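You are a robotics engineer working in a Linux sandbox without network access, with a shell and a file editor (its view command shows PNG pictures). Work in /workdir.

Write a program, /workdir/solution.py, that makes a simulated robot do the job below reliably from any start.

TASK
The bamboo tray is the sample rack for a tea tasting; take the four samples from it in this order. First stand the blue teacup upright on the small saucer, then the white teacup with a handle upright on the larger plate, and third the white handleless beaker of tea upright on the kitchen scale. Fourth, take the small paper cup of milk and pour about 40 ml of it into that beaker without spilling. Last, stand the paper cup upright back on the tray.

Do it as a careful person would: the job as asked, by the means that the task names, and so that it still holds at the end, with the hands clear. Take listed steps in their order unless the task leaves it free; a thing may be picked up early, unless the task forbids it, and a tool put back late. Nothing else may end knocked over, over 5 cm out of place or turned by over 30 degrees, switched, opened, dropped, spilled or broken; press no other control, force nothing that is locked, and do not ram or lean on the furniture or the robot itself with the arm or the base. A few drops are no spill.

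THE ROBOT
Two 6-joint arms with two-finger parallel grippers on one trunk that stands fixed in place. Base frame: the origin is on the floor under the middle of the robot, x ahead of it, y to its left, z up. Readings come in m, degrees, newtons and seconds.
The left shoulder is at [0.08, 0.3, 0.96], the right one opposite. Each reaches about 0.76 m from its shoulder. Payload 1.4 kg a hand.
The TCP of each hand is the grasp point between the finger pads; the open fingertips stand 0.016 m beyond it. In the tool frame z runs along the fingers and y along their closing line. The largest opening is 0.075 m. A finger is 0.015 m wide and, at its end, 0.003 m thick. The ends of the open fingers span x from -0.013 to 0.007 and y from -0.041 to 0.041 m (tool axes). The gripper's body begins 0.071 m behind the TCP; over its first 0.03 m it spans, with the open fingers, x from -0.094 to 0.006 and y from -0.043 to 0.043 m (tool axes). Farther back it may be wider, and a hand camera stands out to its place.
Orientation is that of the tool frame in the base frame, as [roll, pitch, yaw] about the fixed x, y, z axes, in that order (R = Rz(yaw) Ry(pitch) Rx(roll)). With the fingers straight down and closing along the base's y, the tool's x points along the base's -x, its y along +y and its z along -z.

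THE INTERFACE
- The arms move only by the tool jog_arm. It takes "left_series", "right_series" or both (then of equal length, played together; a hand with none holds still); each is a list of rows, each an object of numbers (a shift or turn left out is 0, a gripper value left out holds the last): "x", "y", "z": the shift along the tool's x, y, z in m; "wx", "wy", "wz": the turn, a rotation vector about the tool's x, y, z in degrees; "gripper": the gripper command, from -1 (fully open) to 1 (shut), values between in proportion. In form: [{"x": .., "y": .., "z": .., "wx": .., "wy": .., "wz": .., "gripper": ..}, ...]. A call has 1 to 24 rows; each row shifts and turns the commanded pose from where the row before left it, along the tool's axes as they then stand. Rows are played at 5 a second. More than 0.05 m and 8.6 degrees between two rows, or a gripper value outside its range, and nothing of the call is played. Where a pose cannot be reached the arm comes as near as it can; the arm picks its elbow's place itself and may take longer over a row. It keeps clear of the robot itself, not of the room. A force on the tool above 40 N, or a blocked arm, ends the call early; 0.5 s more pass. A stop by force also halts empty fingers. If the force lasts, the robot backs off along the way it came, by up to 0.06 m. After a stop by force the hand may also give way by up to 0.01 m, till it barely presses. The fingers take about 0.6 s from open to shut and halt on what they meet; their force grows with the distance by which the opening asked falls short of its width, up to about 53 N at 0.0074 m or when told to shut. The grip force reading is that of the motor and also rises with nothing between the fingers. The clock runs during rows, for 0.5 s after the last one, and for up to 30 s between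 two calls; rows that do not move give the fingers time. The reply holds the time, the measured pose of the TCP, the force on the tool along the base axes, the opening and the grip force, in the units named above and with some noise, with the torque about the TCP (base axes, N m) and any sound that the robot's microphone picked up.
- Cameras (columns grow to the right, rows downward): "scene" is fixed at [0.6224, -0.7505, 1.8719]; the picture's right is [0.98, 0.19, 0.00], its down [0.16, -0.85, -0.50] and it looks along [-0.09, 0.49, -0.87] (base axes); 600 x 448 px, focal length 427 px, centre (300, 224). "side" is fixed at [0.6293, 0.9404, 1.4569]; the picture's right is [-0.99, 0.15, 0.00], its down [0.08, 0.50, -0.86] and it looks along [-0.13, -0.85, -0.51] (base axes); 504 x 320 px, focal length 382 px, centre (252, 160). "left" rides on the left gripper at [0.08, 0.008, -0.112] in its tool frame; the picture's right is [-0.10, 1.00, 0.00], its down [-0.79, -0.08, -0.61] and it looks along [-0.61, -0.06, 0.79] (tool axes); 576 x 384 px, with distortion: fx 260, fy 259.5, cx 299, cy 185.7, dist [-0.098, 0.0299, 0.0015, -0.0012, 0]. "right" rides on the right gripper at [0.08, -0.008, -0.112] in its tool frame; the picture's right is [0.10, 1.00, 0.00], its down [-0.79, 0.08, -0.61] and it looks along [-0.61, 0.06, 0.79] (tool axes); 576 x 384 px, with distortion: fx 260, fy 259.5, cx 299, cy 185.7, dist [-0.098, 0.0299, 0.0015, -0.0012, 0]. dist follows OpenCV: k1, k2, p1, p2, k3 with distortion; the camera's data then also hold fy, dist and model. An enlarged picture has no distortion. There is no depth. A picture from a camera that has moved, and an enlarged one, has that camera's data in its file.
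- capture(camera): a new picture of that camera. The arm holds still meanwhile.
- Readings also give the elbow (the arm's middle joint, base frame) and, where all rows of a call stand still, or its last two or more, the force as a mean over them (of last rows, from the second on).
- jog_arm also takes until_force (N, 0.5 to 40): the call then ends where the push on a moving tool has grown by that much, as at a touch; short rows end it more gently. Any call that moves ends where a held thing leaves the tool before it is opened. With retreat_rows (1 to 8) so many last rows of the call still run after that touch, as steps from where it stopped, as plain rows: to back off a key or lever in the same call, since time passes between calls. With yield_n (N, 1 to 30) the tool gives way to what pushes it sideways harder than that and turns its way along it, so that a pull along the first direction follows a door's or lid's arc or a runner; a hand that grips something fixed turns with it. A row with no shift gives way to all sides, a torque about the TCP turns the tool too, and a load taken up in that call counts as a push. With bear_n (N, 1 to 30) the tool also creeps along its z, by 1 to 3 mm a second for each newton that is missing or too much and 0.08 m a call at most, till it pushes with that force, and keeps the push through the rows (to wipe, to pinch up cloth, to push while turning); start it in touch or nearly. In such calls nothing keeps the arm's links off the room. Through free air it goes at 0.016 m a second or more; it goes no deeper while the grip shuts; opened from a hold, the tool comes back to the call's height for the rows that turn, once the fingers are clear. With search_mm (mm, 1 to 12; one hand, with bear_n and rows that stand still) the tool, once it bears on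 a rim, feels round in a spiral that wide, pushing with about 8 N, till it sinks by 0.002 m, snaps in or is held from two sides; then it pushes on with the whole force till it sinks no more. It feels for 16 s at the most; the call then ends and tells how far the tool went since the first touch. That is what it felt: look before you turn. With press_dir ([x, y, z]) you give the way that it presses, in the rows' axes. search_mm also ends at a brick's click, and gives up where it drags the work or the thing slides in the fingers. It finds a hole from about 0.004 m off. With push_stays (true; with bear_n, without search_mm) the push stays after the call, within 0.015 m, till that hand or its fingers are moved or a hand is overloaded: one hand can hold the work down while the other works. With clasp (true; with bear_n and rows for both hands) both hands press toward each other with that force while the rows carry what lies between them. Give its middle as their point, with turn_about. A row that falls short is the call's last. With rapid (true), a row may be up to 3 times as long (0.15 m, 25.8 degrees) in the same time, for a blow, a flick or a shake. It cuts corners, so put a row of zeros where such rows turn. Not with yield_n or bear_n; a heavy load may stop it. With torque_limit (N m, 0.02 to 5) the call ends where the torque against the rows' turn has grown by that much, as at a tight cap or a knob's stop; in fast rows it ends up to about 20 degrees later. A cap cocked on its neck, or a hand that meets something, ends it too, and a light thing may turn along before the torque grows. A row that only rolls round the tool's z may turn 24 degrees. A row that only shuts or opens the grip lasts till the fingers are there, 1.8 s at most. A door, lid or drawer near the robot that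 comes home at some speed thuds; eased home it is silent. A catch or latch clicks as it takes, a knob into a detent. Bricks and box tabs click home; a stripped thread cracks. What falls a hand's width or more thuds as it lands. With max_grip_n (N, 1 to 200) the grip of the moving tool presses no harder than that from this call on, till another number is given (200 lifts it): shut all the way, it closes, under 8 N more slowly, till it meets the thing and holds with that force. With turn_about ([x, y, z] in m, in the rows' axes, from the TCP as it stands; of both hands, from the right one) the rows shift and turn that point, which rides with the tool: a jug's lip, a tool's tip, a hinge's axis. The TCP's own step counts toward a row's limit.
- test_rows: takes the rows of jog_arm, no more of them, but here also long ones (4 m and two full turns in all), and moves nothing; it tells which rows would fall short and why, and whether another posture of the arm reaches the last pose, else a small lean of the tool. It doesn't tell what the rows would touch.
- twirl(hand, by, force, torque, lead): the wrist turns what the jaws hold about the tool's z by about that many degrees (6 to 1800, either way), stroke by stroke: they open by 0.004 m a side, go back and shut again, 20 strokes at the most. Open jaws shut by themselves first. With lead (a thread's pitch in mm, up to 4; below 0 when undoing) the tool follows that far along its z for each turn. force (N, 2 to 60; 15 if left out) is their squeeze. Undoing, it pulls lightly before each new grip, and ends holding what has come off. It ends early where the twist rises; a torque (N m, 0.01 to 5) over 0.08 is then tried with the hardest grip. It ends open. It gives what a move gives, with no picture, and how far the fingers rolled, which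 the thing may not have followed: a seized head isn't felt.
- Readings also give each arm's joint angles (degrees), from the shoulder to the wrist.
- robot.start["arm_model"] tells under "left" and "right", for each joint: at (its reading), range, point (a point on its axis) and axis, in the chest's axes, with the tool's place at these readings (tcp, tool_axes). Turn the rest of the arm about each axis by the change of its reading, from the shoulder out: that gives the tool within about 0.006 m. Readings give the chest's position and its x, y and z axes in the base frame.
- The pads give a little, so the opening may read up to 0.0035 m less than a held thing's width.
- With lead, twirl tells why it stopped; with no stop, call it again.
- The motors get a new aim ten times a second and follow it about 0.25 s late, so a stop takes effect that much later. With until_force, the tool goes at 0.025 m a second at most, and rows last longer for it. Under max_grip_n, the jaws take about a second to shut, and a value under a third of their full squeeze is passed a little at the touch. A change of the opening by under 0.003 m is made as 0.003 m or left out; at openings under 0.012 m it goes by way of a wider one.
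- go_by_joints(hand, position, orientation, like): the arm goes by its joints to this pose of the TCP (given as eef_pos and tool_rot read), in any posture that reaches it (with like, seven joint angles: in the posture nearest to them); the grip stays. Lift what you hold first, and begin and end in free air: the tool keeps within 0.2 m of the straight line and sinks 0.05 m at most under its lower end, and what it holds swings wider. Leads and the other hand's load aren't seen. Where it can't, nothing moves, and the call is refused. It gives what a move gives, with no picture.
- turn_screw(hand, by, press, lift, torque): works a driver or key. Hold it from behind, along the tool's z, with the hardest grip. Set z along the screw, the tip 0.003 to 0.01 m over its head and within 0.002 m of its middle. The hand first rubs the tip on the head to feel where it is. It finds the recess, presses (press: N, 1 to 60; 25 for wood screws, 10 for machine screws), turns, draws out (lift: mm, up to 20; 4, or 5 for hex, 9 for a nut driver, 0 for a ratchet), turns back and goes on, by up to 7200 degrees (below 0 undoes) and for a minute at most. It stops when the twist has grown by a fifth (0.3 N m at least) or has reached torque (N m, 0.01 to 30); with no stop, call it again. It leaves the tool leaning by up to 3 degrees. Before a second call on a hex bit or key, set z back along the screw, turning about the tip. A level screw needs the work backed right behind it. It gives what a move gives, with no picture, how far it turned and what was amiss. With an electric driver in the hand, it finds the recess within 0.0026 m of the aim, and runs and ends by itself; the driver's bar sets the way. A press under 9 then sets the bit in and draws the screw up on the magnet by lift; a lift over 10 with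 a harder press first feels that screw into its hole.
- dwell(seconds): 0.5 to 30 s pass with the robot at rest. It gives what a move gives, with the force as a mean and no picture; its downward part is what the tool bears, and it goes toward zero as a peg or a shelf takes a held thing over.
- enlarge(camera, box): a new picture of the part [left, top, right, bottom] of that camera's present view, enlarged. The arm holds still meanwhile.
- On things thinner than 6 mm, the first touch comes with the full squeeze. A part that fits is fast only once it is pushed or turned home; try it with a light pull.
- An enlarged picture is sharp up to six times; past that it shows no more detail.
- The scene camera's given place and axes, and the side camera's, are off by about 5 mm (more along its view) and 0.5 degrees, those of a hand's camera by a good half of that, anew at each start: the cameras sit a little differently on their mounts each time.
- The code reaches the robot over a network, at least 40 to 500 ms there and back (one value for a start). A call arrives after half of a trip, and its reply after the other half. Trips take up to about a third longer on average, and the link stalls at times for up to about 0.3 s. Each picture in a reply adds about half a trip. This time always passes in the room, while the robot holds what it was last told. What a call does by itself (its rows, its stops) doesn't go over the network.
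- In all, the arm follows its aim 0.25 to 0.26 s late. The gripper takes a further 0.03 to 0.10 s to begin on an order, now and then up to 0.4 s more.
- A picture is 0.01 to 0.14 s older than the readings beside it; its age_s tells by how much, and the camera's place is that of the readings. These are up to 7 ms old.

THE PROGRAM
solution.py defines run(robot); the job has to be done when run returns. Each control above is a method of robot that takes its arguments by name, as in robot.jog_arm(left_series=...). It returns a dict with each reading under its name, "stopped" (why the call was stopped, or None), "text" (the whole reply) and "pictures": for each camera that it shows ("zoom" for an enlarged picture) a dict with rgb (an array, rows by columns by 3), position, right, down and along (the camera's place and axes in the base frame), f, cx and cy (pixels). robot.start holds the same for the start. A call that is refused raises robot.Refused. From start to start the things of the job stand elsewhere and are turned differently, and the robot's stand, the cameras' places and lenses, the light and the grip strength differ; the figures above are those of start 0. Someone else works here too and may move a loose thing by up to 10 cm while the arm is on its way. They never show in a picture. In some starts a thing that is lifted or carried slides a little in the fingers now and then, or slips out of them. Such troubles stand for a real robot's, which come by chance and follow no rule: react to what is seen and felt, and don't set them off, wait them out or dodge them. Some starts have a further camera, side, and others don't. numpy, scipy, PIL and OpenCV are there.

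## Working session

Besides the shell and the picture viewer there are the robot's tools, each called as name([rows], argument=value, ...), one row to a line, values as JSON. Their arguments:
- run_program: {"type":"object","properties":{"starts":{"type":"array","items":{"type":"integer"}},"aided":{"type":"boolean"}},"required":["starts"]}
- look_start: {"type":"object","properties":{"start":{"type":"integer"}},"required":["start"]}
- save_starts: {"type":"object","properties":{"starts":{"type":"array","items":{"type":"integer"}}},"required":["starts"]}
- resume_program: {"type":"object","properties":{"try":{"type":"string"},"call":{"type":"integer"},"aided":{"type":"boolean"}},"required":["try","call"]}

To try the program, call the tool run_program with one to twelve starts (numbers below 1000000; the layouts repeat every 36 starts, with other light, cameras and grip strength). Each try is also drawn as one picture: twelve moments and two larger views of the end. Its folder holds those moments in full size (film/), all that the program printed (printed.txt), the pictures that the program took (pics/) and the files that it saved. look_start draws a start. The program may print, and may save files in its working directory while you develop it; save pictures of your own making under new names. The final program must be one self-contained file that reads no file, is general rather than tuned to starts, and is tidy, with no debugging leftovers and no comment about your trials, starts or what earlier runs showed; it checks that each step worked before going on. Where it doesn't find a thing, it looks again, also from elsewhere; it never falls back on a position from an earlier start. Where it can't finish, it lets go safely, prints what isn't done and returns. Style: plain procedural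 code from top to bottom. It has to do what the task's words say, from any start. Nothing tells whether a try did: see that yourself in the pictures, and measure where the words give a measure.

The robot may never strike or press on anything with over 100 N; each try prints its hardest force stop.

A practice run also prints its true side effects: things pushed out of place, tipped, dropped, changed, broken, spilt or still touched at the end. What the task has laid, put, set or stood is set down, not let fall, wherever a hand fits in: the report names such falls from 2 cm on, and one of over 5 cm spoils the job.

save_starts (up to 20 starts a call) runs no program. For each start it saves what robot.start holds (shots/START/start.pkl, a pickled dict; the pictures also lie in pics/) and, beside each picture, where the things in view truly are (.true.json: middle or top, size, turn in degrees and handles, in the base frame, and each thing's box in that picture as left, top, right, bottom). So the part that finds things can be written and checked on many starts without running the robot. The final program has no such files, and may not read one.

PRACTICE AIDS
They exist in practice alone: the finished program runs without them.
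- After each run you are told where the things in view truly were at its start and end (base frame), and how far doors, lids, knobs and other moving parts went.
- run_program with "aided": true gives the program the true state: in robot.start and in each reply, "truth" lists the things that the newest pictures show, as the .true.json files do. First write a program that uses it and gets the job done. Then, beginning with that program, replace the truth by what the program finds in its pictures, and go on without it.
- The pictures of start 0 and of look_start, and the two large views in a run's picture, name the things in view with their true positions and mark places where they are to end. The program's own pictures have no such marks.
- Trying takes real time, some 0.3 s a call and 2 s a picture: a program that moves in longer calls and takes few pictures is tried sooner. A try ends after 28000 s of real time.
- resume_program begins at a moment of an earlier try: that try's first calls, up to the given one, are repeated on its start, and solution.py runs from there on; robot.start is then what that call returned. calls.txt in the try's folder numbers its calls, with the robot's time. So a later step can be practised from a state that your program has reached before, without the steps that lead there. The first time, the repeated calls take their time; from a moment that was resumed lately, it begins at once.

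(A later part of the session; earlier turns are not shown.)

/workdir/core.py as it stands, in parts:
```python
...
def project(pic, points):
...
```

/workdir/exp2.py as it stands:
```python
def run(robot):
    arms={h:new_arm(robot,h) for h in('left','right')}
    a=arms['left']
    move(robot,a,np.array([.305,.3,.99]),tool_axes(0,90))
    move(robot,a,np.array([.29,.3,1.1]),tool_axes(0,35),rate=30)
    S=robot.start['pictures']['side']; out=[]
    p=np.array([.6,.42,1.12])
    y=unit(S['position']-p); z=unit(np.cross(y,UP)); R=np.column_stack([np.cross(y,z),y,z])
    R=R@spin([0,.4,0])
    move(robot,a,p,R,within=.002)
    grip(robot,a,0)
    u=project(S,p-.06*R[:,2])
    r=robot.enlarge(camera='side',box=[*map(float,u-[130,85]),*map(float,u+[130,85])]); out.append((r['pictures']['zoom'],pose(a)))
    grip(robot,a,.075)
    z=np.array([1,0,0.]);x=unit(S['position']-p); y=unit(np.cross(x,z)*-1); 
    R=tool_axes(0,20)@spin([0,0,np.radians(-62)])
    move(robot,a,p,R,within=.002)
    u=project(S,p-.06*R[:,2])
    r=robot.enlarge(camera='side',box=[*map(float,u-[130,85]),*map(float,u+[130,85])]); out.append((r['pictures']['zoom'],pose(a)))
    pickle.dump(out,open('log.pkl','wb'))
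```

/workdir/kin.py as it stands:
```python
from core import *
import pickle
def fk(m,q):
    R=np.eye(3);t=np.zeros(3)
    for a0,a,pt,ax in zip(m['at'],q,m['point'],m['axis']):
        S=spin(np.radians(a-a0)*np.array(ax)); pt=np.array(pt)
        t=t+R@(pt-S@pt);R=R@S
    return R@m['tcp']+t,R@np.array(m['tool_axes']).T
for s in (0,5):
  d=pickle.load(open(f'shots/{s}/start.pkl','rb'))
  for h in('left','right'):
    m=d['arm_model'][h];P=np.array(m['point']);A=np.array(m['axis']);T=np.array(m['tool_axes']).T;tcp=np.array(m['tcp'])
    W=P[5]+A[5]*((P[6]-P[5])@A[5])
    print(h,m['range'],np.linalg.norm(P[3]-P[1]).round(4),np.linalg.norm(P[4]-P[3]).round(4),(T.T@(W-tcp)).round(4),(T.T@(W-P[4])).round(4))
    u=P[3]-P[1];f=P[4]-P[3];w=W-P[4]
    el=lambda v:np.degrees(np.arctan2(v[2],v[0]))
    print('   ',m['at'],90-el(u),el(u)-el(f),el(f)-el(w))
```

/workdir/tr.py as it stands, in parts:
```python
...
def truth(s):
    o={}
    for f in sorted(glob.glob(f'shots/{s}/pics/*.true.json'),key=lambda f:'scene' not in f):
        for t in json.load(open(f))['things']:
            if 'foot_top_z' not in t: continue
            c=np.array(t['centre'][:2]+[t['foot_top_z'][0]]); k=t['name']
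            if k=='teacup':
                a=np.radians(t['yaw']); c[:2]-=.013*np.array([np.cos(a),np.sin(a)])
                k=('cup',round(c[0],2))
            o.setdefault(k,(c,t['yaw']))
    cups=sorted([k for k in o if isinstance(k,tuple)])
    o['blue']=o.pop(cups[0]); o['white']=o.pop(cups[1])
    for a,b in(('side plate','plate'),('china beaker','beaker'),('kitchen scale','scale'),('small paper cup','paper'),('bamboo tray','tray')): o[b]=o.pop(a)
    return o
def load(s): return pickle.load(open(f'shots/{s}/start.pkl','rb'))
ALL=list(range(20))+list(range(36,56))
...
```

```bash
cd /workdir && mkdir -p old && mv exp1.py exp2.py exp3.py calib.py prof.py tips.py kin.py old/ && cp core.py dbg.py old/
cat > p1_base.py <<'E'
"""Serve a tea tasting: three cups go from the tray to their places, then 40 ml of milk into the beaker.

Every cup is carried by a pinch of its rim. A fixed camera finds the things, the hand's camera guides the
fingers, and the scale's display meters the milk. Lengths are in metres, and a pose is a 4 x 4 matrix.
"""
import cv2
import numpy as np
from scipy.ndimage import map_coordinates
from scipy.spatial.transform import Rotation

UP = np.array([0.0, 0.0, 1.0])
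COUNTER = .91

# Round things as (radius, height) from foot to rim; flat things as half length, half width, corner radius, height.
TEACUP = [(.022, 0), (.022, .006), (.0255, .009), (.0325, .015), (.037, .022), (.040, .030), (.0415, .039),
          (.0425, .050), (.043, .061)]
PROFILE = {
    'blue teacup': TEACUP,
    'white teacup': TEACUP,
    'beaker': [(.040, 0), (.0435, .003), (.045, .009), (.0457, .040), (.0465, .0775)],
    'paper cup': [(.0266, 0), (.0374, .094), (.0392, .0965)],
    'saucer': [(.061, .0155)],
    'plate': [(.0992, .0195)],
}
SLAB = {'scale': (.085, .110, .020, .018), 'tray': (.181, .159, .030, .016)}
CUPS = ('blue teacup', 'white teacup', 'beaker', 'paper cup')
HANDLE = np.array([[.052, 0, .052], [.062, 0, .049], [.066, 0, .040], [.061, 0, .030], [.050, 0, .024]])

# For what a cup may stand on: the height of its seat, and how far from the middle a cup may stand.
SEAT = {'saucer': (.004, .012), 'plate': (.006, .035), 'scale': (.018, .040), 'tray': (.006, .100)}


# ---------------------------------------------------------------- geometry

def unit(v):
    return v / np.linalg.norm(v, axis=-1, keepdims=True)


def spin(vectors):
    vectors = np.asarray(vectors, float)
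    return Rotation.from_rotvec(vectors.reshape(-1, 3)).as_matrix().reshape(vectors.shape + (3,))


def spin_about(axis, degrees):
    return spin(np.radians(degrees)[..., None] * np.eye(3)['xyz'.index(axis)])


def turn_of(R):
    return Rotation.from_matrix(R).as_rotvec()


def frame(position=(0, 0, 0), R=np.eye(3)):
    position = np.asarray(position, float)
    T = np.zeros(np.broadcast_shapes(position.shape[:-1], R.shape[:-2]) + (4, 4))
    T[..., :3, :3], T[..., :3, 3], T[..., 3, 3] = R, position, 1
    return T


def origin(T):
    return T[..., :3, 3]


def axes(T):
    return T[..., :3, :3]


def shifted(T, shift):
    return frame(origin(T) + shift, axes(T))


def apply(T, points):
    return points @ np.swapaxes(axes(T), -1, -2) + origin(T)[..., None, :]


def heading_of(v):
    return np.degrees(np.arctan2(v[..., 1], v[..., 0]))


def tilt_of(T):
    return np.degrees(np.arccos(np.clip(T[2, 2], -1, 1)))


def apart(A, B):
    return np.linalg.norm((origin(A) - origin(B))[..., :2], axis=-1)


def tool_axes(heading, pitch):
    """The tool pointing along a heading and so many degrees below level, with its fingers side by side."""
    return spin_about('z', heading) @ spin_about('y', pitch + 90)


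def grid(*values):
    return [v.ravel() for v in np.meshgrid(*values, indexing='ij')]


def circle(count):
    angles = np.arange(count) * 2 * np.pi / count
    return np.column_stack([np.cos(angles), np.sin(angles), 0 * angles])

E
cat > p3_plan.py <<'E'

# ---------------------------------------------------------------- planning

# The hand as spheres (x, y, z, radius) in the tool's frame: fingers, body and wrist, the camera on its rod.
FINGER = np.array([[.002, .022, .010, .007], [-.002, .024, -.005, .011], [-.008, .026, -.025, .016],
                   [-.012, .028, -.050, .020], [-.045, .028, -.055, .020], [-.075, .025, -.075, .025],
                   [-.015, .025, -.085, .025]])
HAND = np.vstack([FINGER, FINGER * [1, -1, 1, 1],
                  [[-.044, 0, -.100, .045], [-.044, 0, -.166, .040], [-.044, 0, -.240, .040],
                   [.020, 0, -.124, .008], [.050, 0, -.124, .008], [.087, 0, -.124, .019]]])
# For each cup: how far the fingertips may reach into it, and how far its weight pulls the arm down.
DIP = {'blue teacup': .022, 'white teacup': .022, 'beaker': .028, 'paper cup': .027}
SAG = {'blue teacup': .024, 'white teacup': .024, 'beaker': .026, 'paper cup': .012}
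CARRY_HEIGHT = COUNTER + .035


def outward(arm, points):
    return unit((points - arm['base']) * [1, 1, 0])


def radius_of(arm, points):
    return np.linalg.norm((points - arm['base'])[..., :2], axis=-1)


def as_read(arm, tools):
    """The readings at which the hand truly has these poses."""
    return frame(origin(tools) - arm['shift'], axes(tools) @ arm['lean'].T)


def joint_room(arm, tools):
    """How far the arm is from its nearest limit at these poses; a degree counts as a millimetre."""
    wrist = origin(tools) + axes(tools) @ [-.044, 0, -.1663]
    out = outward(arm, wrist)
    along, left = tools[..., :3, 2], np.cross(UP, out)
    sideways = (along * left).sum(-1)
    hand = np.arctan2(along[..., 2], (along * out).sum(-1))
    u = radius_of(arm, wrist) - .02 - .074 * np.cos(hand)
    v = wrist[..., 2] - arm['base'][2] - .074 * np.sin(hand)
    span = np.hypot(u, v)
    upper = np.arctan2(v, u) + np.arccos(np.clip((.264 ** 2 + span ** 2 - .2523 ** 2) / (.528 * span), -1, 1))
    fore = np.arctan2(v - .264 * np.sin(upper), u - .264 * np.cos(upper))
    roll = np.arccos(np.clip((tools[..., :3, 0] * unit(np.cross(left, along))).sum(-1), -1, 1))
    angles = np.degrees([np.pi / 2 - upper, upper - fore + .24, fore - hand - .24, np.arcsin(sideways), roll])
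    limits = np.reshape([80, 170, 85, 85, 115], (5,) + (1,) * span.ndim)
    return np.minimum(.513 - span, (limits - np.abs(angles)).min(0) / 1000)


def solids(name):
    """A thing as upright rounded boxes: x, y, half length, half width, rounding and height in its own frame."""
    if name == 'tray':
        a, b, _, h = SLAB[name]
        rims = [(s * (a - .008), 0, 0, b - .008, .008, h) for s in (-1, 1)]
        rims += [(0, s * (b - .008), a - .008, 0, .008, h) for s in (-1, 1)]
        return rims + [(0, 0, a, b, 0, SEAT[name][0])]
    if name == 'scale':
        a, b, _, h = SLAB[name]
        return [(0, 0, a, b, 0, h + .003)]
    return [(0, 0, 0, 0, *PROFILE[name][-1])] + [(.055, 0, 0, 0, .014, .057)] * ('teacup' in name)


def clearance(things, centres, radii):
    """The least gap between spheres and the things or the counter."""
    gap = np.maximum(centres[..., 2] - COUNTER, .31 - centres[..., 0])
    for name, T in things.items():
        local = np.moveaxis((centres - origin(T)) @ axes(T), -1, 0)
        for x, y, a, b, r, h in solids(name):
            beside = np.hypot(np.maximum(np.abs(local[0] - x) - a, 0), np.maximum(np.abs(local[1] - y) - b, 0)) - r
            gap = np.minimum(gap, np.hypot(np.maximum(beside, 0), np.maximum(local[2] - h, 0)))
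    return (gap - radii).min(-1)


def cup_spheres(name, hold):
    """The surface of a cup that has the pose hold in the tool's frame, as small spheres."""
    radii, heights = np.transpose(PROFILE[name])
    points = [circle(12) * np.interp(h, heights, radii) + h * UP for h in np.linspace(0, heights[-1], 5)]
    points = np.vstack(points + [HANDLE] * ('teacup' in name))
    return np.column_stack([apply(hold, points), np.full(len(points), .002)])


def risk(arm, things, tools, spheres=HAND, sag=0):
    """0 for poses well within reach and clear of everything, growing towards the limits, infinite past them."""
    lift = sag * (radius_of(arm, origin(tools)) / .6) ** 2
    room = joint_room(arm, shifted(as_read(arm, tools), lift[..., None] * UP))
    gap = clearance(things, apply(tools, spheres[:, :3]), spheres[:, 3])
    cost = np.maximum(1 - room / .025, 0) ** 2 + 3 * np.maximum(1 - gap / .025, 0) ** 2
    return np.where((room > 0) & (gap > .002), cost, np.inf)


def without(things, name):
    return {other: T for other, T in things.items() if other != name}


def pinch(name, side, pitch):
    """The tool's pose on a cup's left (1) or right (-1) rim, in a frame at the cup's foot with x ahead."""
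    (r, h), t = PROFILE[name][-1], np.radians(pitch)
    depth = min(.65 * r * np.tan(t) - .007 / np.cos(t), DIP[name] - .016 * np.sin(t) - .007 * np.cos(t))
    return frame([0, side * (r - .003), h - depth], tool_axes(0, pitch))


def pinch_of(hold):
    """The same for a cup that hangs in the fingers."""
    tool = np.linalg.inv(hold)
    return frame(R=spin_about('z', -heading_of(tool[:3, 2]))) @ tool


def over_rim(tools):
    return shifted(tools, .045 * UP - .02 * unit(tools[..., :3, 2] * [1, 1, 0]))


def plan_pick(arm, things, name, hand):
    """The cost and the tool's pose of the best heading for this pinch."""
    cup, others = things[name], without(things, name)
    turn = np.arange(-45, 46, 5.)
    tools = frame(origin(cup), spin_about('z', heading_of(origin(cup) - arm['base']) + turn)) @ hand
    cost = risk(arm, others, tools) + risk(arm, things, over_rim(tools)) / 2 + (turn / 40) ** 2
    cost += risk(arm, others, shifted(tools, .032 * UP), sag=SAG[name])
    if 'teacup' in name:
        handle = apply(cup, HANDLE[:3])
        gap = np.linalg.norm(apply(tools, HAND[:, :3])[:, :, None] - handle, axis=-1) - HAND[:, 3, None]
        cost += 10 * np.maximum(1 - gap.min((1, 2)) / .035, 0) ** 2
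    return cost.min(), tools[cost.argmin()]


def seat_of(things, goal):
    """Where a cup's foot belongs on a goal; on the scale that is the middle of the part beyond the display."""
    return origin(things[goal]) + axes(things[goal]) @ [0, .015 * (goal == 'scale'), SEAT[goal][0]]


def plan_put(arm, things, name, hand, seat, leeway):
    """The cost and the tool's pose of the best way to stand the cup on a seat, or up to leeway short of it."""
    others = without(things, name)
    turn, short, lean = grid(np.arange(-48, 49, 8.), np.linspace(0, leeway, 4), [-3., 0., 3.])
    R = spin_about('z', heading_of(seat - arm['base']) + turn) @ spin_about('y', lean)
    tools = frame(seat - short[:, None] * outward(arm, seat), R) @ hand
    raised = shifted(tools, max(CARRY_HEIGHT - seat[2], .022) * UP)
    cost = risk(arm, others, tools) + risk(arm, others, raised, sag=SAG[name])
    cost += risk(arm, others, over_rim(tools)) / 2
    cost += (turn / 50) ** 2 + .7 * (short / leeway) ** 2 + (lean / 4) ** 2
    return cost.min(), tools[cost.argmin()]


def pouring(beaker, hand, heading, tilt):
    """The tool's pose with the paper cup tipped away from the fingers; its lip comes over the beaker as it tips."""
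    (r, h), (beaker_r, beaker_h) = PROFILE['paper cup'][-1], PROFILE['beaker'][-1]
    side, wall = np.sign(hand[1, 3]), np.radians(np.minimum(tilt, 80) + 6.5)
    height = np.interp(tilt, [55, 75], [.042, .028])
    beside = np.maximum(.014, beaker_r - (height * np.sin(wall) - .018) / np.cos(wall))
    lip = frame(np.stack([0 * beside, side * beside, beaker_h + height], -1), spin_about('x', side * tilt))
    return frame(origin(beaker), spin_about('z', heading)) @ lip @ shifted(hand, [0, side * r, -h])


def plan_pour(arm, things, hand):
    """The cost and the heading of the best way to pour."""
    turn = np.arange(-48, 49, 6.)
    headings = heading_of(origin(things['beaker']) - arm['base']) + turn
    tools = pouring(things['beaker'], hand, headings[:, None], np.arange(0, 91, 15.))
    cost = 2 * risk(arm, without(things, 'paper cup'), tools, sag=SAG['paper cup']).max(1) + (turn / 50) ** 2
    return cost.min(), headings[cost.argmin()]


def plan_pinch(arm, things, name, goal, pour):
    """The cost and the tool's pose of the best pinch that also serves for what follows."""
    plans = []
    for side, pitch in zip(*grid([1, -1], np.arange(20, 47, 2))):
        hand = pinch(name, side, pitch)
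        cost, tool = plan_pick(arm, things, name, hand)
        if np.isfinite(cost):
            cost += plan_put(arm, things, name, hand, seat_of(things, goal), .7 * SEAT[goal][1])[0]
            cost += plan_pour(arm, things, hand)[0] if pour else 0
        plans.append((cost + ((46 - pitch) / 16) ** 2 + .2 * (side < 0), tool))
    return min(plans, key=lambda plan: plan[0])


def glide(arm, A, B, parts):
    """Poses at these parts of the way from A to B, swinging about the arm's base."""
    swing = heading_of(origin(B) - arm['base']) - heading_of(origin(A) - arm['base'])
    swung = frame(arm['base'], spin_about('z', np.append(parts, -1) * swing)) @ frame(-arm['base'])
    B = swung[-1] @ B
    parts = np.reshape(parts, (-1, 1))
    R = axes(A) @ spin(parts * turn_of(axes(A).T @ axes(B)))
    return swung[:-1] @ frame(origin(A) + parts * (origin(B) - origin(A)), R)


def plan_route(arm, things, A, B, spheres, sag):
    """Poses to pass on the way from A to B: up, in, round, out and down, low and close to the robot if it can be."""
    ends = np.array([A, B])
    radii, out, heights = radius_of(arm, origin(ends)), outward(arm, origin(ends)), origin(ends)[:, 2]
    swings = [radii.max(), radii.mean()] + [r for r in radii.min() - np.array([0, .05, .1, .2]) if r > .26]
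    best = np.inf, None
    for radius, rise, slope in zip(*grid(swings, [0, .015, .03, .05, .075, .1], [0, .5, 1])):
        raised = shifted(ends, (heights.max() + rise - heights)[:, None] * UP)
        drawn_in = shifted(raised, (radius - radii)[:, None] * out)
        ramps = shifted(ends, (origin(raised) - origin(ends)) * slope)
        poses = [A, ramps[0], drawn_in[0], drawn_in[1], ramps[1], B]
        path = np.concatenate([glide(arm, P, Q, np.linspace(.1, 1, 10)) for P, Q in zip(poses, poses[1:])])
        steps = np.linalg.norm(np.diff(origin(path), axis=0, prepend=[origin(A)]), axis=1)
        moving = steps > 1e-5
        cost = steps.sum() + rise * (10 if sag else 0) + 4 * max(radius - radii.min(), 0)
        if cost < best[0]:
            cost += 6 * (risk(arm, things, path[moving], spheres, sag) * steps[moving]).sum()
        if cost < best[0]:
            best = cost, poses[1:]
    return best[1]

E
cat > tplan.py <<'E'
import sys,time
exec(open('p1_base.py').read()); exec(open('p3_plan.py').read())
from tr import truth
NM={'blue':'blue teacup','white':'white teacup','paper':'paper cup'}
def world(s):
    T=truth(s); return {NM.get(k,k):frame(v[0],spin_about('z',v[1])) for k,v in T.items() if k!='kettle'}
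def mk(n): return {'name':n,'base':np.array([.06,.3 if n=='left' else -.3,.96]),'shift':np.array([.002,0,-.01]),'lean':spin([0,.06,0])}
def desc(arm,T):
    z=T[:3,2]; return f"p{np.degrees(np.arcsin(-z[2])):.0f} h{heading_of(z)-heading_of(origin(T)-arm['base']):+.0f}"
def park(arm):
    a=35*np.sign(arm['base'][1]); return frame(arm['base']+spin_about('z',a)@[.27,0,.14],tool_axes(a,35))
if __name__=='__main__':
  for s in range(20):
    th=world(s); o=[]; t0=time.time(); tray=origin(th['tray']).copy()
    for name,goal,h in(('blue teacup','saucer','right'),('white teacup','plate','right'),('beaker','scale','left'),('paper cup','tray','left')):
        arm=mk(h); c,tool=plan_pinch(arm,th,name,goal,name=='paper cup')
        hold=np.linalg.inv(tool)@th[name]; hand=pinch_of(hold)
        c2,put=plan_put(arm,th,name,hand,seat_of(th,goal),.7*SEAT[goal][1])
        r0=plan_route(arm,th,park(arm),over_rim(tool),HAND,0)
        oth=without(th,name); sp=np.vstack([HAND,cup_spheres(name,hold)])
        up=lambda T:shifted(T,max(CARRY_HEIGHT-origin(T@hold)[2],.022)*UP)
        B=up(put)
        if name=='paper cup':
            cp,hd=plan_pour(arm,th,hand); B=pouring(th['beaker'],hand,hd,0.)
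        r=plan_route(arm,oth,up(tool),B,sp,SAG[name])
        ex=''
        if r is not None:
            P=[up(tool)]+r; path=np.concatenate([glide(arm,a,b,np.linspace(0,1,20)) for a,b in zip(P,P[1:])])
            pts=apply(path,sp[:,:3]).reshape(-1,3)
            fl=np.linalg.norm(pts[:,:2]-tray[:2]-[.278,.11],axis=1).min()-.035
            ca=np.linalg.norm(np.maximum(np.abs(pts[:,:2]-tray[:2]-[.258,-.09])-[.04,.07],0),axis=1).min()
            ex=f"z{origin(path@hold)[:,2].max():.3f} o{min(fl,ca)*100:.0f}"
        th[name]=put@hold; th[name]=frame(origin(th[name]),spin_about('z',heading_of(th[name][:3,0])))
        o.append(f"{c:.1f} s{np.sign(hand[1,3]):+.0f} {desc(arm,tool)}>{desc(arm,put)} off{np.linalg.norm(origin(th[name])-seat_of(th,goal))*1000:.0f} {ex}"+('' if r0 else ' NOAPPROACH'))
    print(s,' | '.join(o),f'{time.time()-t0:.1f}s')
E
python3 tplan.py
```

```text
0 0.0 s+1 p46 h-5>p46 h-6 off0 z0.960 o25 | 0.4 s+1 p38 h+1>p38 h-4 off8 z0.960 o10 | 0.8 s+1 p34 h+1>p34 h-4 off0 z0.965 o13 | 0.5 s+1 p36 h-4>p36 h-3 off0 z0.966 o25 1.1s
1 0.0 s+1 p46 h-4>p46 h-6 off0 z0.960 o25 | 1.3 s+1 p30 h+2>p30 h+5 off8 z0.960 o10 | 1.5 s+1 p30 h-9>p30 h+4 off19 z0.965 o12 | 1.7 s+1 p26 h-4>p26 h-4 off0 z0.951 o27 1.1s
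2 0.0 s+1 p46 h-4>p46 h-6 off0 z0.960 o25 | 1.6 s+1 p30 h+2>p30 h+5 off16 z0.975 o10 | 0.5 s+1 p38 h-9>p38 h-4 off0 z0.965 o13 | 0.1 s+1 p44 h-4>p44 h-4 off0 z0.966 o27 1.2s
3 0.0 s+1 p46 h-4>p46 h-6 off0 z0.960 o25 | 1.3 s+1 p30 h+2>p30 h+5 off8 z0.960 o10 | 0.5 s+1 p38 h-9>p38 h-5 off0 z0.965 o13 | 0.1 s+1 p44 h-4>p44 h-4 off0 z0.966 o28 1.2s
4 0.0 s+1 p46 h-5>p46 h-5 off0 z0.960 o25 | 1.1 s+1 p32 h-4>p32 h+13 off8 z0.960 o7 | 0.6 s+1 p36 h-4>p36 h-5 off0 z0.965 o13 | 0.2 s+1 p44 h-4>p44 h-4 off23 z0.966 o28 1.2s
5 0.0 s+1 p46 h-5>p46 h-6 off0 z0.960 o26 | 1.8 s+1 p32 h-4>p29 h+5 off16 z0.960 o7 | 0.1 s+1 p44 h-4>p44 h-4 off0 z0.965 o13 | 0.1 s+1 p44 h-5>p44 h-4 off0 z0.966 o26 1.2s
6 0.0 s+1 p46 h-4>p46 h-5 off0 z0.960 o25 | 1.1 s+1 p32 h+7>p32 h+4 off0 z0.960 o8 | 0.5 s+1 p38 h-9>p38 h-6 off0 z0.950 o12 | 0.1 s+1 p44 h-4>p44 h-4 off0 z0.951 o28 1.5s
7 0.0 s+1 p46 h-5>p46 h-6 off0 z0.960 o26 | 3.0 s+1 p32 h-4>p29 h+13 off25 z0.960 o6 | 0.2 s+1 p44 h-9>p44 h+4 off0 z0.965 o12 | 0.3 s+1 p40 h-5>p40 h-4 off0 z0.966 o27 1.2s
8 0.0 s+1 p46 h-4>p46 h-7 off0 z0.960 o26 | 0.8 s+1 p34 h+1>p34 h+4 off8 z0.960 o10 | 0.2 s+1 p46 h-9>p46 h-6 off0 z0.965 o13 | 0.1 s+1 p46 h-5>p46 h-4 off0 z0.966 o28 1.2s
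9 0.0 s+1 p46 h-4>p46 h-5 off0 z0.960 o26 | 2.4 s+1 p28 h+2>p28 h-12 off0 z0.960 o9 | 0.4 s+1 p40 h-9>p40 h-5 off0 z0.950 o12 | 0.1 s+1 p46 h-5>p46 h-4 off0 z0.966 o28 1.2s
10 0.0 s+1 p46 h-4>p46 h-5 off0 z0.960 o25 | 1.5 s+1 p30 h+2>p30 h+5 off8 z0.975 o10 | 0.5 s+1 p38 h-9>p38 h-5 off0 z1.000 o13 | 0.1 s+1 p44 h-4>p44 h-4 off0 z0.966 o28 1.7s
11 0.0 s+1 p46 h-5>p46 h-5 off0 z0.960 o25 | 1.7 s+1 p30 h-4>p30 h+13 off16 z0.975 o8 | 0.8 s+1 p34 h+1>p34 h+4 off0 z0.965 o13 | 1.0 s+1 p32 h-4>p32 h-3 off0 z0.966 o25 1.3s
12 0.0 s+1 p46 h-5>p46 h-5 off0 z0.960 o25 | 1.7 s+1 p30 h-4>p30 h+5 off16 z0.975 o7 | 0.1 s+1 p44 h-4>p44 h-6 off0 z0.950 o11 | 0.1 s+1 p46 h-5>p46 h-4 off0 z1.026 o28 1.3s
13 0.0 s+1 p46 h-5>p46 h-5 off0 z0.960 o25 | 1.0 s+1 p32 h-4>p32 h+5 off8 z0.960 o8 | 0.9 s+1 p32 h+1>p32 h+4 off0 z0.965 o13 | 1.3 s+1 p28 h-4>p28 h-3 off0 z0.966 o25 1.1s
14 0.0 s+1 p46 h-4>p46 h-5 off0 z0.960 o25 | 1.4 s+1 p30 h+2>p30 h+5 off8 z0.975 o10 | 0.5 s+1 p38 h-9>p38 h-4 off0 z0.965 o13 | 0.1 s+1 p44 h-4>p44 h-4 off0 z0.951 o28 1.2s
15 0.0 s+1 p46 h-4>p46 h-6 off0 z0.960 o25 | 1.1 s+1 p32 h+7>p32 h+4 off8 z0.960 o10 | 0.5 s+1 p38 h-9>p38 h-5 off0 z0.965 o13 | 0.1 s+1 p44 h-4>p44 h-4 off0 z0.966 o28 1.5s
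16 0.0 s+1 p46 h-5>p46 h-6 off0 z0.960 o26 | 0.2 s+1 p40 h+1>p40 h-4 off0 z0.960 o11 | 0.4 s+1 p40 h-9>p40 h+4 off9 z0.965 o12 | 0.5 s+1 p36 h-5>p36 h-4 off0 z0.951 o27 2.0s
17 0.0 s+1 p46 h-5>p46 h-6 off0 z0.960 o26 | 1.0 s+1 p32 h-4>p32 h+5 off8 z0.960 o4 | 0.1 s+1 p44 h-4>p44 h-6 off0 z0.965 o11 | 0.1 s+1 p46 h-5>p46 h-4 off0 z0.966 o28 1.4s
18 0.0 s+1 p46 h-5>p46 h-7 off0 z0.960 o26 | 0.9 s+1 p34 h-4>p34 h+4 off8 z0.960 o7 | 0.1 s+1 p44 h-4>p44 h-5 off0 z0.965 o13 | 0.1 s+1 p46 h-5>p46 h-4 off0 z0.966 o26 1.2s
19 0.0 s+1 p46 h-5>p46 h-7 off0 z0.960 o26 | 0.2 s+1 p40 h+1>p40 h-4 off0 z0.960 o11 | 0.1 s+1 p46 h-9>p46 h-5 off0 z0.965 o13 | 0.1 s+1 p46 h-5>p46 h-4 off0 z0.966 o27 1.1s
```

```bash
cd /workdir && cat > cstat.py <<'E'
exec(open('p1_base.py').read())
from tr import *
from old.core import project
from tplan import world
import collections
for cam in('scene','side'):
  S=collections.defaultdict(list)
  for s in ALL:
    pic=load(s)['pictures'][cam]; th=world(s); im=cv2.GaussianBlur(pic['rgb'].astype(np.float32),(0,0),.7)
    def col(P):
        u=project(pic,np.atleast_2d(P)).round().astype(int); ok=(u>=0).all(1)&(u[:,0]<im.shape[1])&(u[:,1]<im.shape[0]); u=u[ok]
        return np.median(im[u[:,1],u[:,0]],0) if len(u) else np.full(3,np.nan)
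    to=lambda k:unit((pic['position']-origin(th[k]))*[1,1,0])
    c={'wood':col(origin(th['plate'])+circle(20)*.13),'tray':col(origin(th['tray'])+circle(20)*.03+[0,0,.006]),'plate':col(origin(th['plate'])+circle(20)*.05+[0,0,.01]),
       'saucer':col(origin(th['saucer'])+circle(20)*.03+[0,0,.01]),'scale':col(origin(th['scale'])+circle(20)*.04+[0,0,.018]),
       'blue':col(origin(th['blue teacup'])+to('blue teacup')*.04+[0,0,.035]),'white':col(origin(th['white teacup'])+to('white teacup')*.04+[0,0,.035]),
       'tea':col(origin(th['white teacup'])-to('white teacup')*.02+[0,0,.035]),'beaker':col(origin(th['beaker'])+to('beaker')*.045+[0,0,.04]),'paper':col(origin(th['paper cup'])+to('paper cup')*.033+[0,0,.05]),
       'display':col(apply(th['scale'],np.array([[.022,-.088,.018],[-.022,-.088,.018]]))),'floor':col(np.array([[.3,0,.91],[.3,.1,.91],[.3,-.1,.91]]))}
    for k,v in c.items():
        r,g,b=v+12; S[k].append([*v,np.log(r+g+b),np.log(r/b),np.log(r/g)])
  print(cam)
  for k,v in S.items():
    v=np.array(v); w=np.array(S['wood']); d=v[:,3:]-w[:,3:]
    print(f'{k:8s}',np.nanmedian(v[:,:3],0).round(),'abs',*[np.nanpercentile(v[:,i],[3,50,97]).round(2) for i in(3,4,5)],'rel',*[np.nanpercentile(d[:,i],[3,50,97]).round(2) for i in range(3)])
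E
python3 cstat.py
```

```text
scene
wood     [114.  95.  66.] abs [5.6  5.74 5.92] [0.36 0.47 0.6 ] [0.11 0.16 0.24] rel [0. 0. 0.] [0. 0. 0.] [0. 0. 0.]
tray     [131. 123.  97.] abs [5.83 5.95 6.15] [0.19 0.26 0.39] [-0.01  0.04  0.12] rel [0.13 0.22 0.31] [-0.29 -0.21 -0.14] [-0.15 -0.12 -0.1 ]
plate    [195. 209. 221.] abs [6.38 6.49 6.63] [-0.19 -0.12 -0.  ] [-0.12 -0.07 -0.  ] rel [0.65 0.76 0.8 ] [-0.65 -0.6  -0.48] [-0.26 -0.24 -0.21]
saucer   [170. 186. 203.] abs [6.18 6.38 6.56] [-0.24 -0.18 -0.08] [-0.14 -0.09 -0.03] rel [0.44 0.67 0.73] [-0.69 -0.66 -0.53] [-0.28 -0.26 -0.23]
scale    [35. 41. 48.] abs [4.88 5.07 5.37] [-0.29 -0.21 -0.12] [-0.14 -0.1  -0.03] rel [-0.94 -0.62 -0.46] [-0.73 -0.69 -0.56] [-0.29 -0.27 -0.23]
blue     [33. 47. 79.] abs [4.92 5.28 5.83] [-1.16 -0.77  0.09] [-0.56 -0.29  0.01] rel [-0.84 -0.46  0.09] [-1.65 -1.25 -0.37] [-0.74 -0.47 -0.14]
white    [131. 138. 135.] abs [5.49 6.1  6.53] [-0.14 -0.04  0.17] [-0.1  -0.04  0.03] rel [-0.34  0.28  0.78] [-0.61 -0.53 -0.3 ] [-0.24 -0.21 -0.14]
tea      [75. 62. 56.] abs [4.88 5.42 6.07] [-0.15  0.25  0.71] [-0.1   0.13  0.45] rel [-0.84 -0.34  0.43] [-0.63 -0.23  0.25] [-0.26 -0.04  0.29]
beaker   [127. 138. 146.] abs [5.81 6.1  6.31] [-0.15 -0.09 -0.01] [-0.11 -0.06  0.  ] rel [0.04 0.38 0.56] [-0.62 -0.57 -0.46] [-0.24 -0.22 -0.2 ]
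paper    [127. 133. 131.] abs [5.77 6.06 6.28] [-0.1  -0.02  0.07] [-0.1  -0.04  0.02] rel [-0.02  0.38  0.5 ] [-0.56 -0.51 -0.4 ] [-0.23 -0.21 -0.18]
display  [109. 131. 131.] abs [5.04 6.01 6.28] [-0.27 -0.17 -0.07] [-0.22 -0.16 -0.06] rel [-0.64  0.19  0.51] [-0.72 -0.65 -0.53] [-0.35 -0.32 -0.27]
floor    [ 96. 112. 129.] abs [5.38 5.92 6.12] [-0.31 -0.26 -0.13] [-0.18 -0.13 -0.06] rel [-0.31  0.17  0.32] [-0.78 -0.73 -0.62] [-0.32 -0.3  -0.25]
side
wood     [120. 104.  87.] abs [5.68 5.87 6.1 ] [0.06 0.29 0.48] [0.07 0.13 0.2 ] rel [0. 0. 0.] [0. 0. 0.] [0. 0. 0.]
tray     [133. 132. 110.] abs [5.84 6.03 6.19] [0.02 0.17 0.29] [-0.02  0.02  0.08] rel [0.05 0.15 0.27] [-0.29 -0.11  0.03] [-0.18 -0.11 -0.05]
plate    [189. 206. 218.] abs [6.22 6.47 6.6 ] [-0.18 -0.13 -0.02] [-0.12 -0.07 -0.01] rel [0.44 0.61 0.77] [-0.63 -0.42 -0.15] [-0.26 -0.2  -0.12]
saucer   [160. 175. 189.] abs [6.07 6.32 6.53] [-0.22 -0.17 -0.08] [-0.13 -0.09 -0.03] rel [0.11 0.48 0.68] [-0.67 -0.48 -0.22] [-0.32 -0.22 -0.15]
scale    [51. 57. 64.] abs [4.89 5.34 6.31] [-0.26 -0.19 -0.12] [-0.14 -0.09 -0.04] rel [-0.83 -0.58  0.39] [-0.63 -0.51 -0.23] [-0.28 -0.23 -0.15]
blue     [108. 116. 115.] abs [4.72 5.92 6.39] [-1.08 -0.08  0.04] [-0.5  -0.07 -0.  ] rel [-1.06 -0.01  0.53] [-1.34 -0.43 -0.19] [-0.62 -0.21 -0.14]
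white    [102. 112. 123.] abs [5.63 5.92 6.26] [-0.29 -0.18 -0.04] [-0.16 -0.1  -0.04] rel [-0.18  0.06  0.31] [-0.59 -0.48 -0.23] [-0.29 -0.22 -0.17]
tea      [113. 123. 127.] abs [5.62 6.   6.27] [-0.22 -0.11  0.01] [-0.12 -0.07  0.  ] rel [-0.15  0.11  0.36] [-0.54 -0.42 -0.15] [-0.26 -0.2  -0.15]
beaker   [103. 110. 113.] abs [5.67 5.88 6.08] [-0.16 -0.1  -0.01] [-0.1  -0.07 -0.01] rel [-0.13  0.02  0.28] [-0.52 -0.4  -0.14] [-0.26 -0.2  -0.14]
paper    [103. 110. 107.] abs [5.69 5.88 6.05] [-0.08 -0.03  0.06] [-0.09 -0.05  0.01] rel [-0.15 -0.02  0.2 ] [-0.45 -0.33 -0.08] [-0.24 -0.18 -0.12]
display  [143. 169. 173.] abs [5.46 6.25 6.52] [-0.23 -0.17 -0.07] [-0.19 -0.14 -0.07] rel [-0.27  0.38  0.66] [-0.59 -0.47 -0.21] [-0.32 -0.27 -0.2 ]
floor    [41. 46. 54.] abs [4.76 5.16 6.01] [-0.31 -0.21 -0.1 ] [-0.17 -0.11 -0.05] rel [-1.09 -0.71  0.19] [-0.66 -0.49 -0.22] [-0.33 -0.25 -0.17]
```

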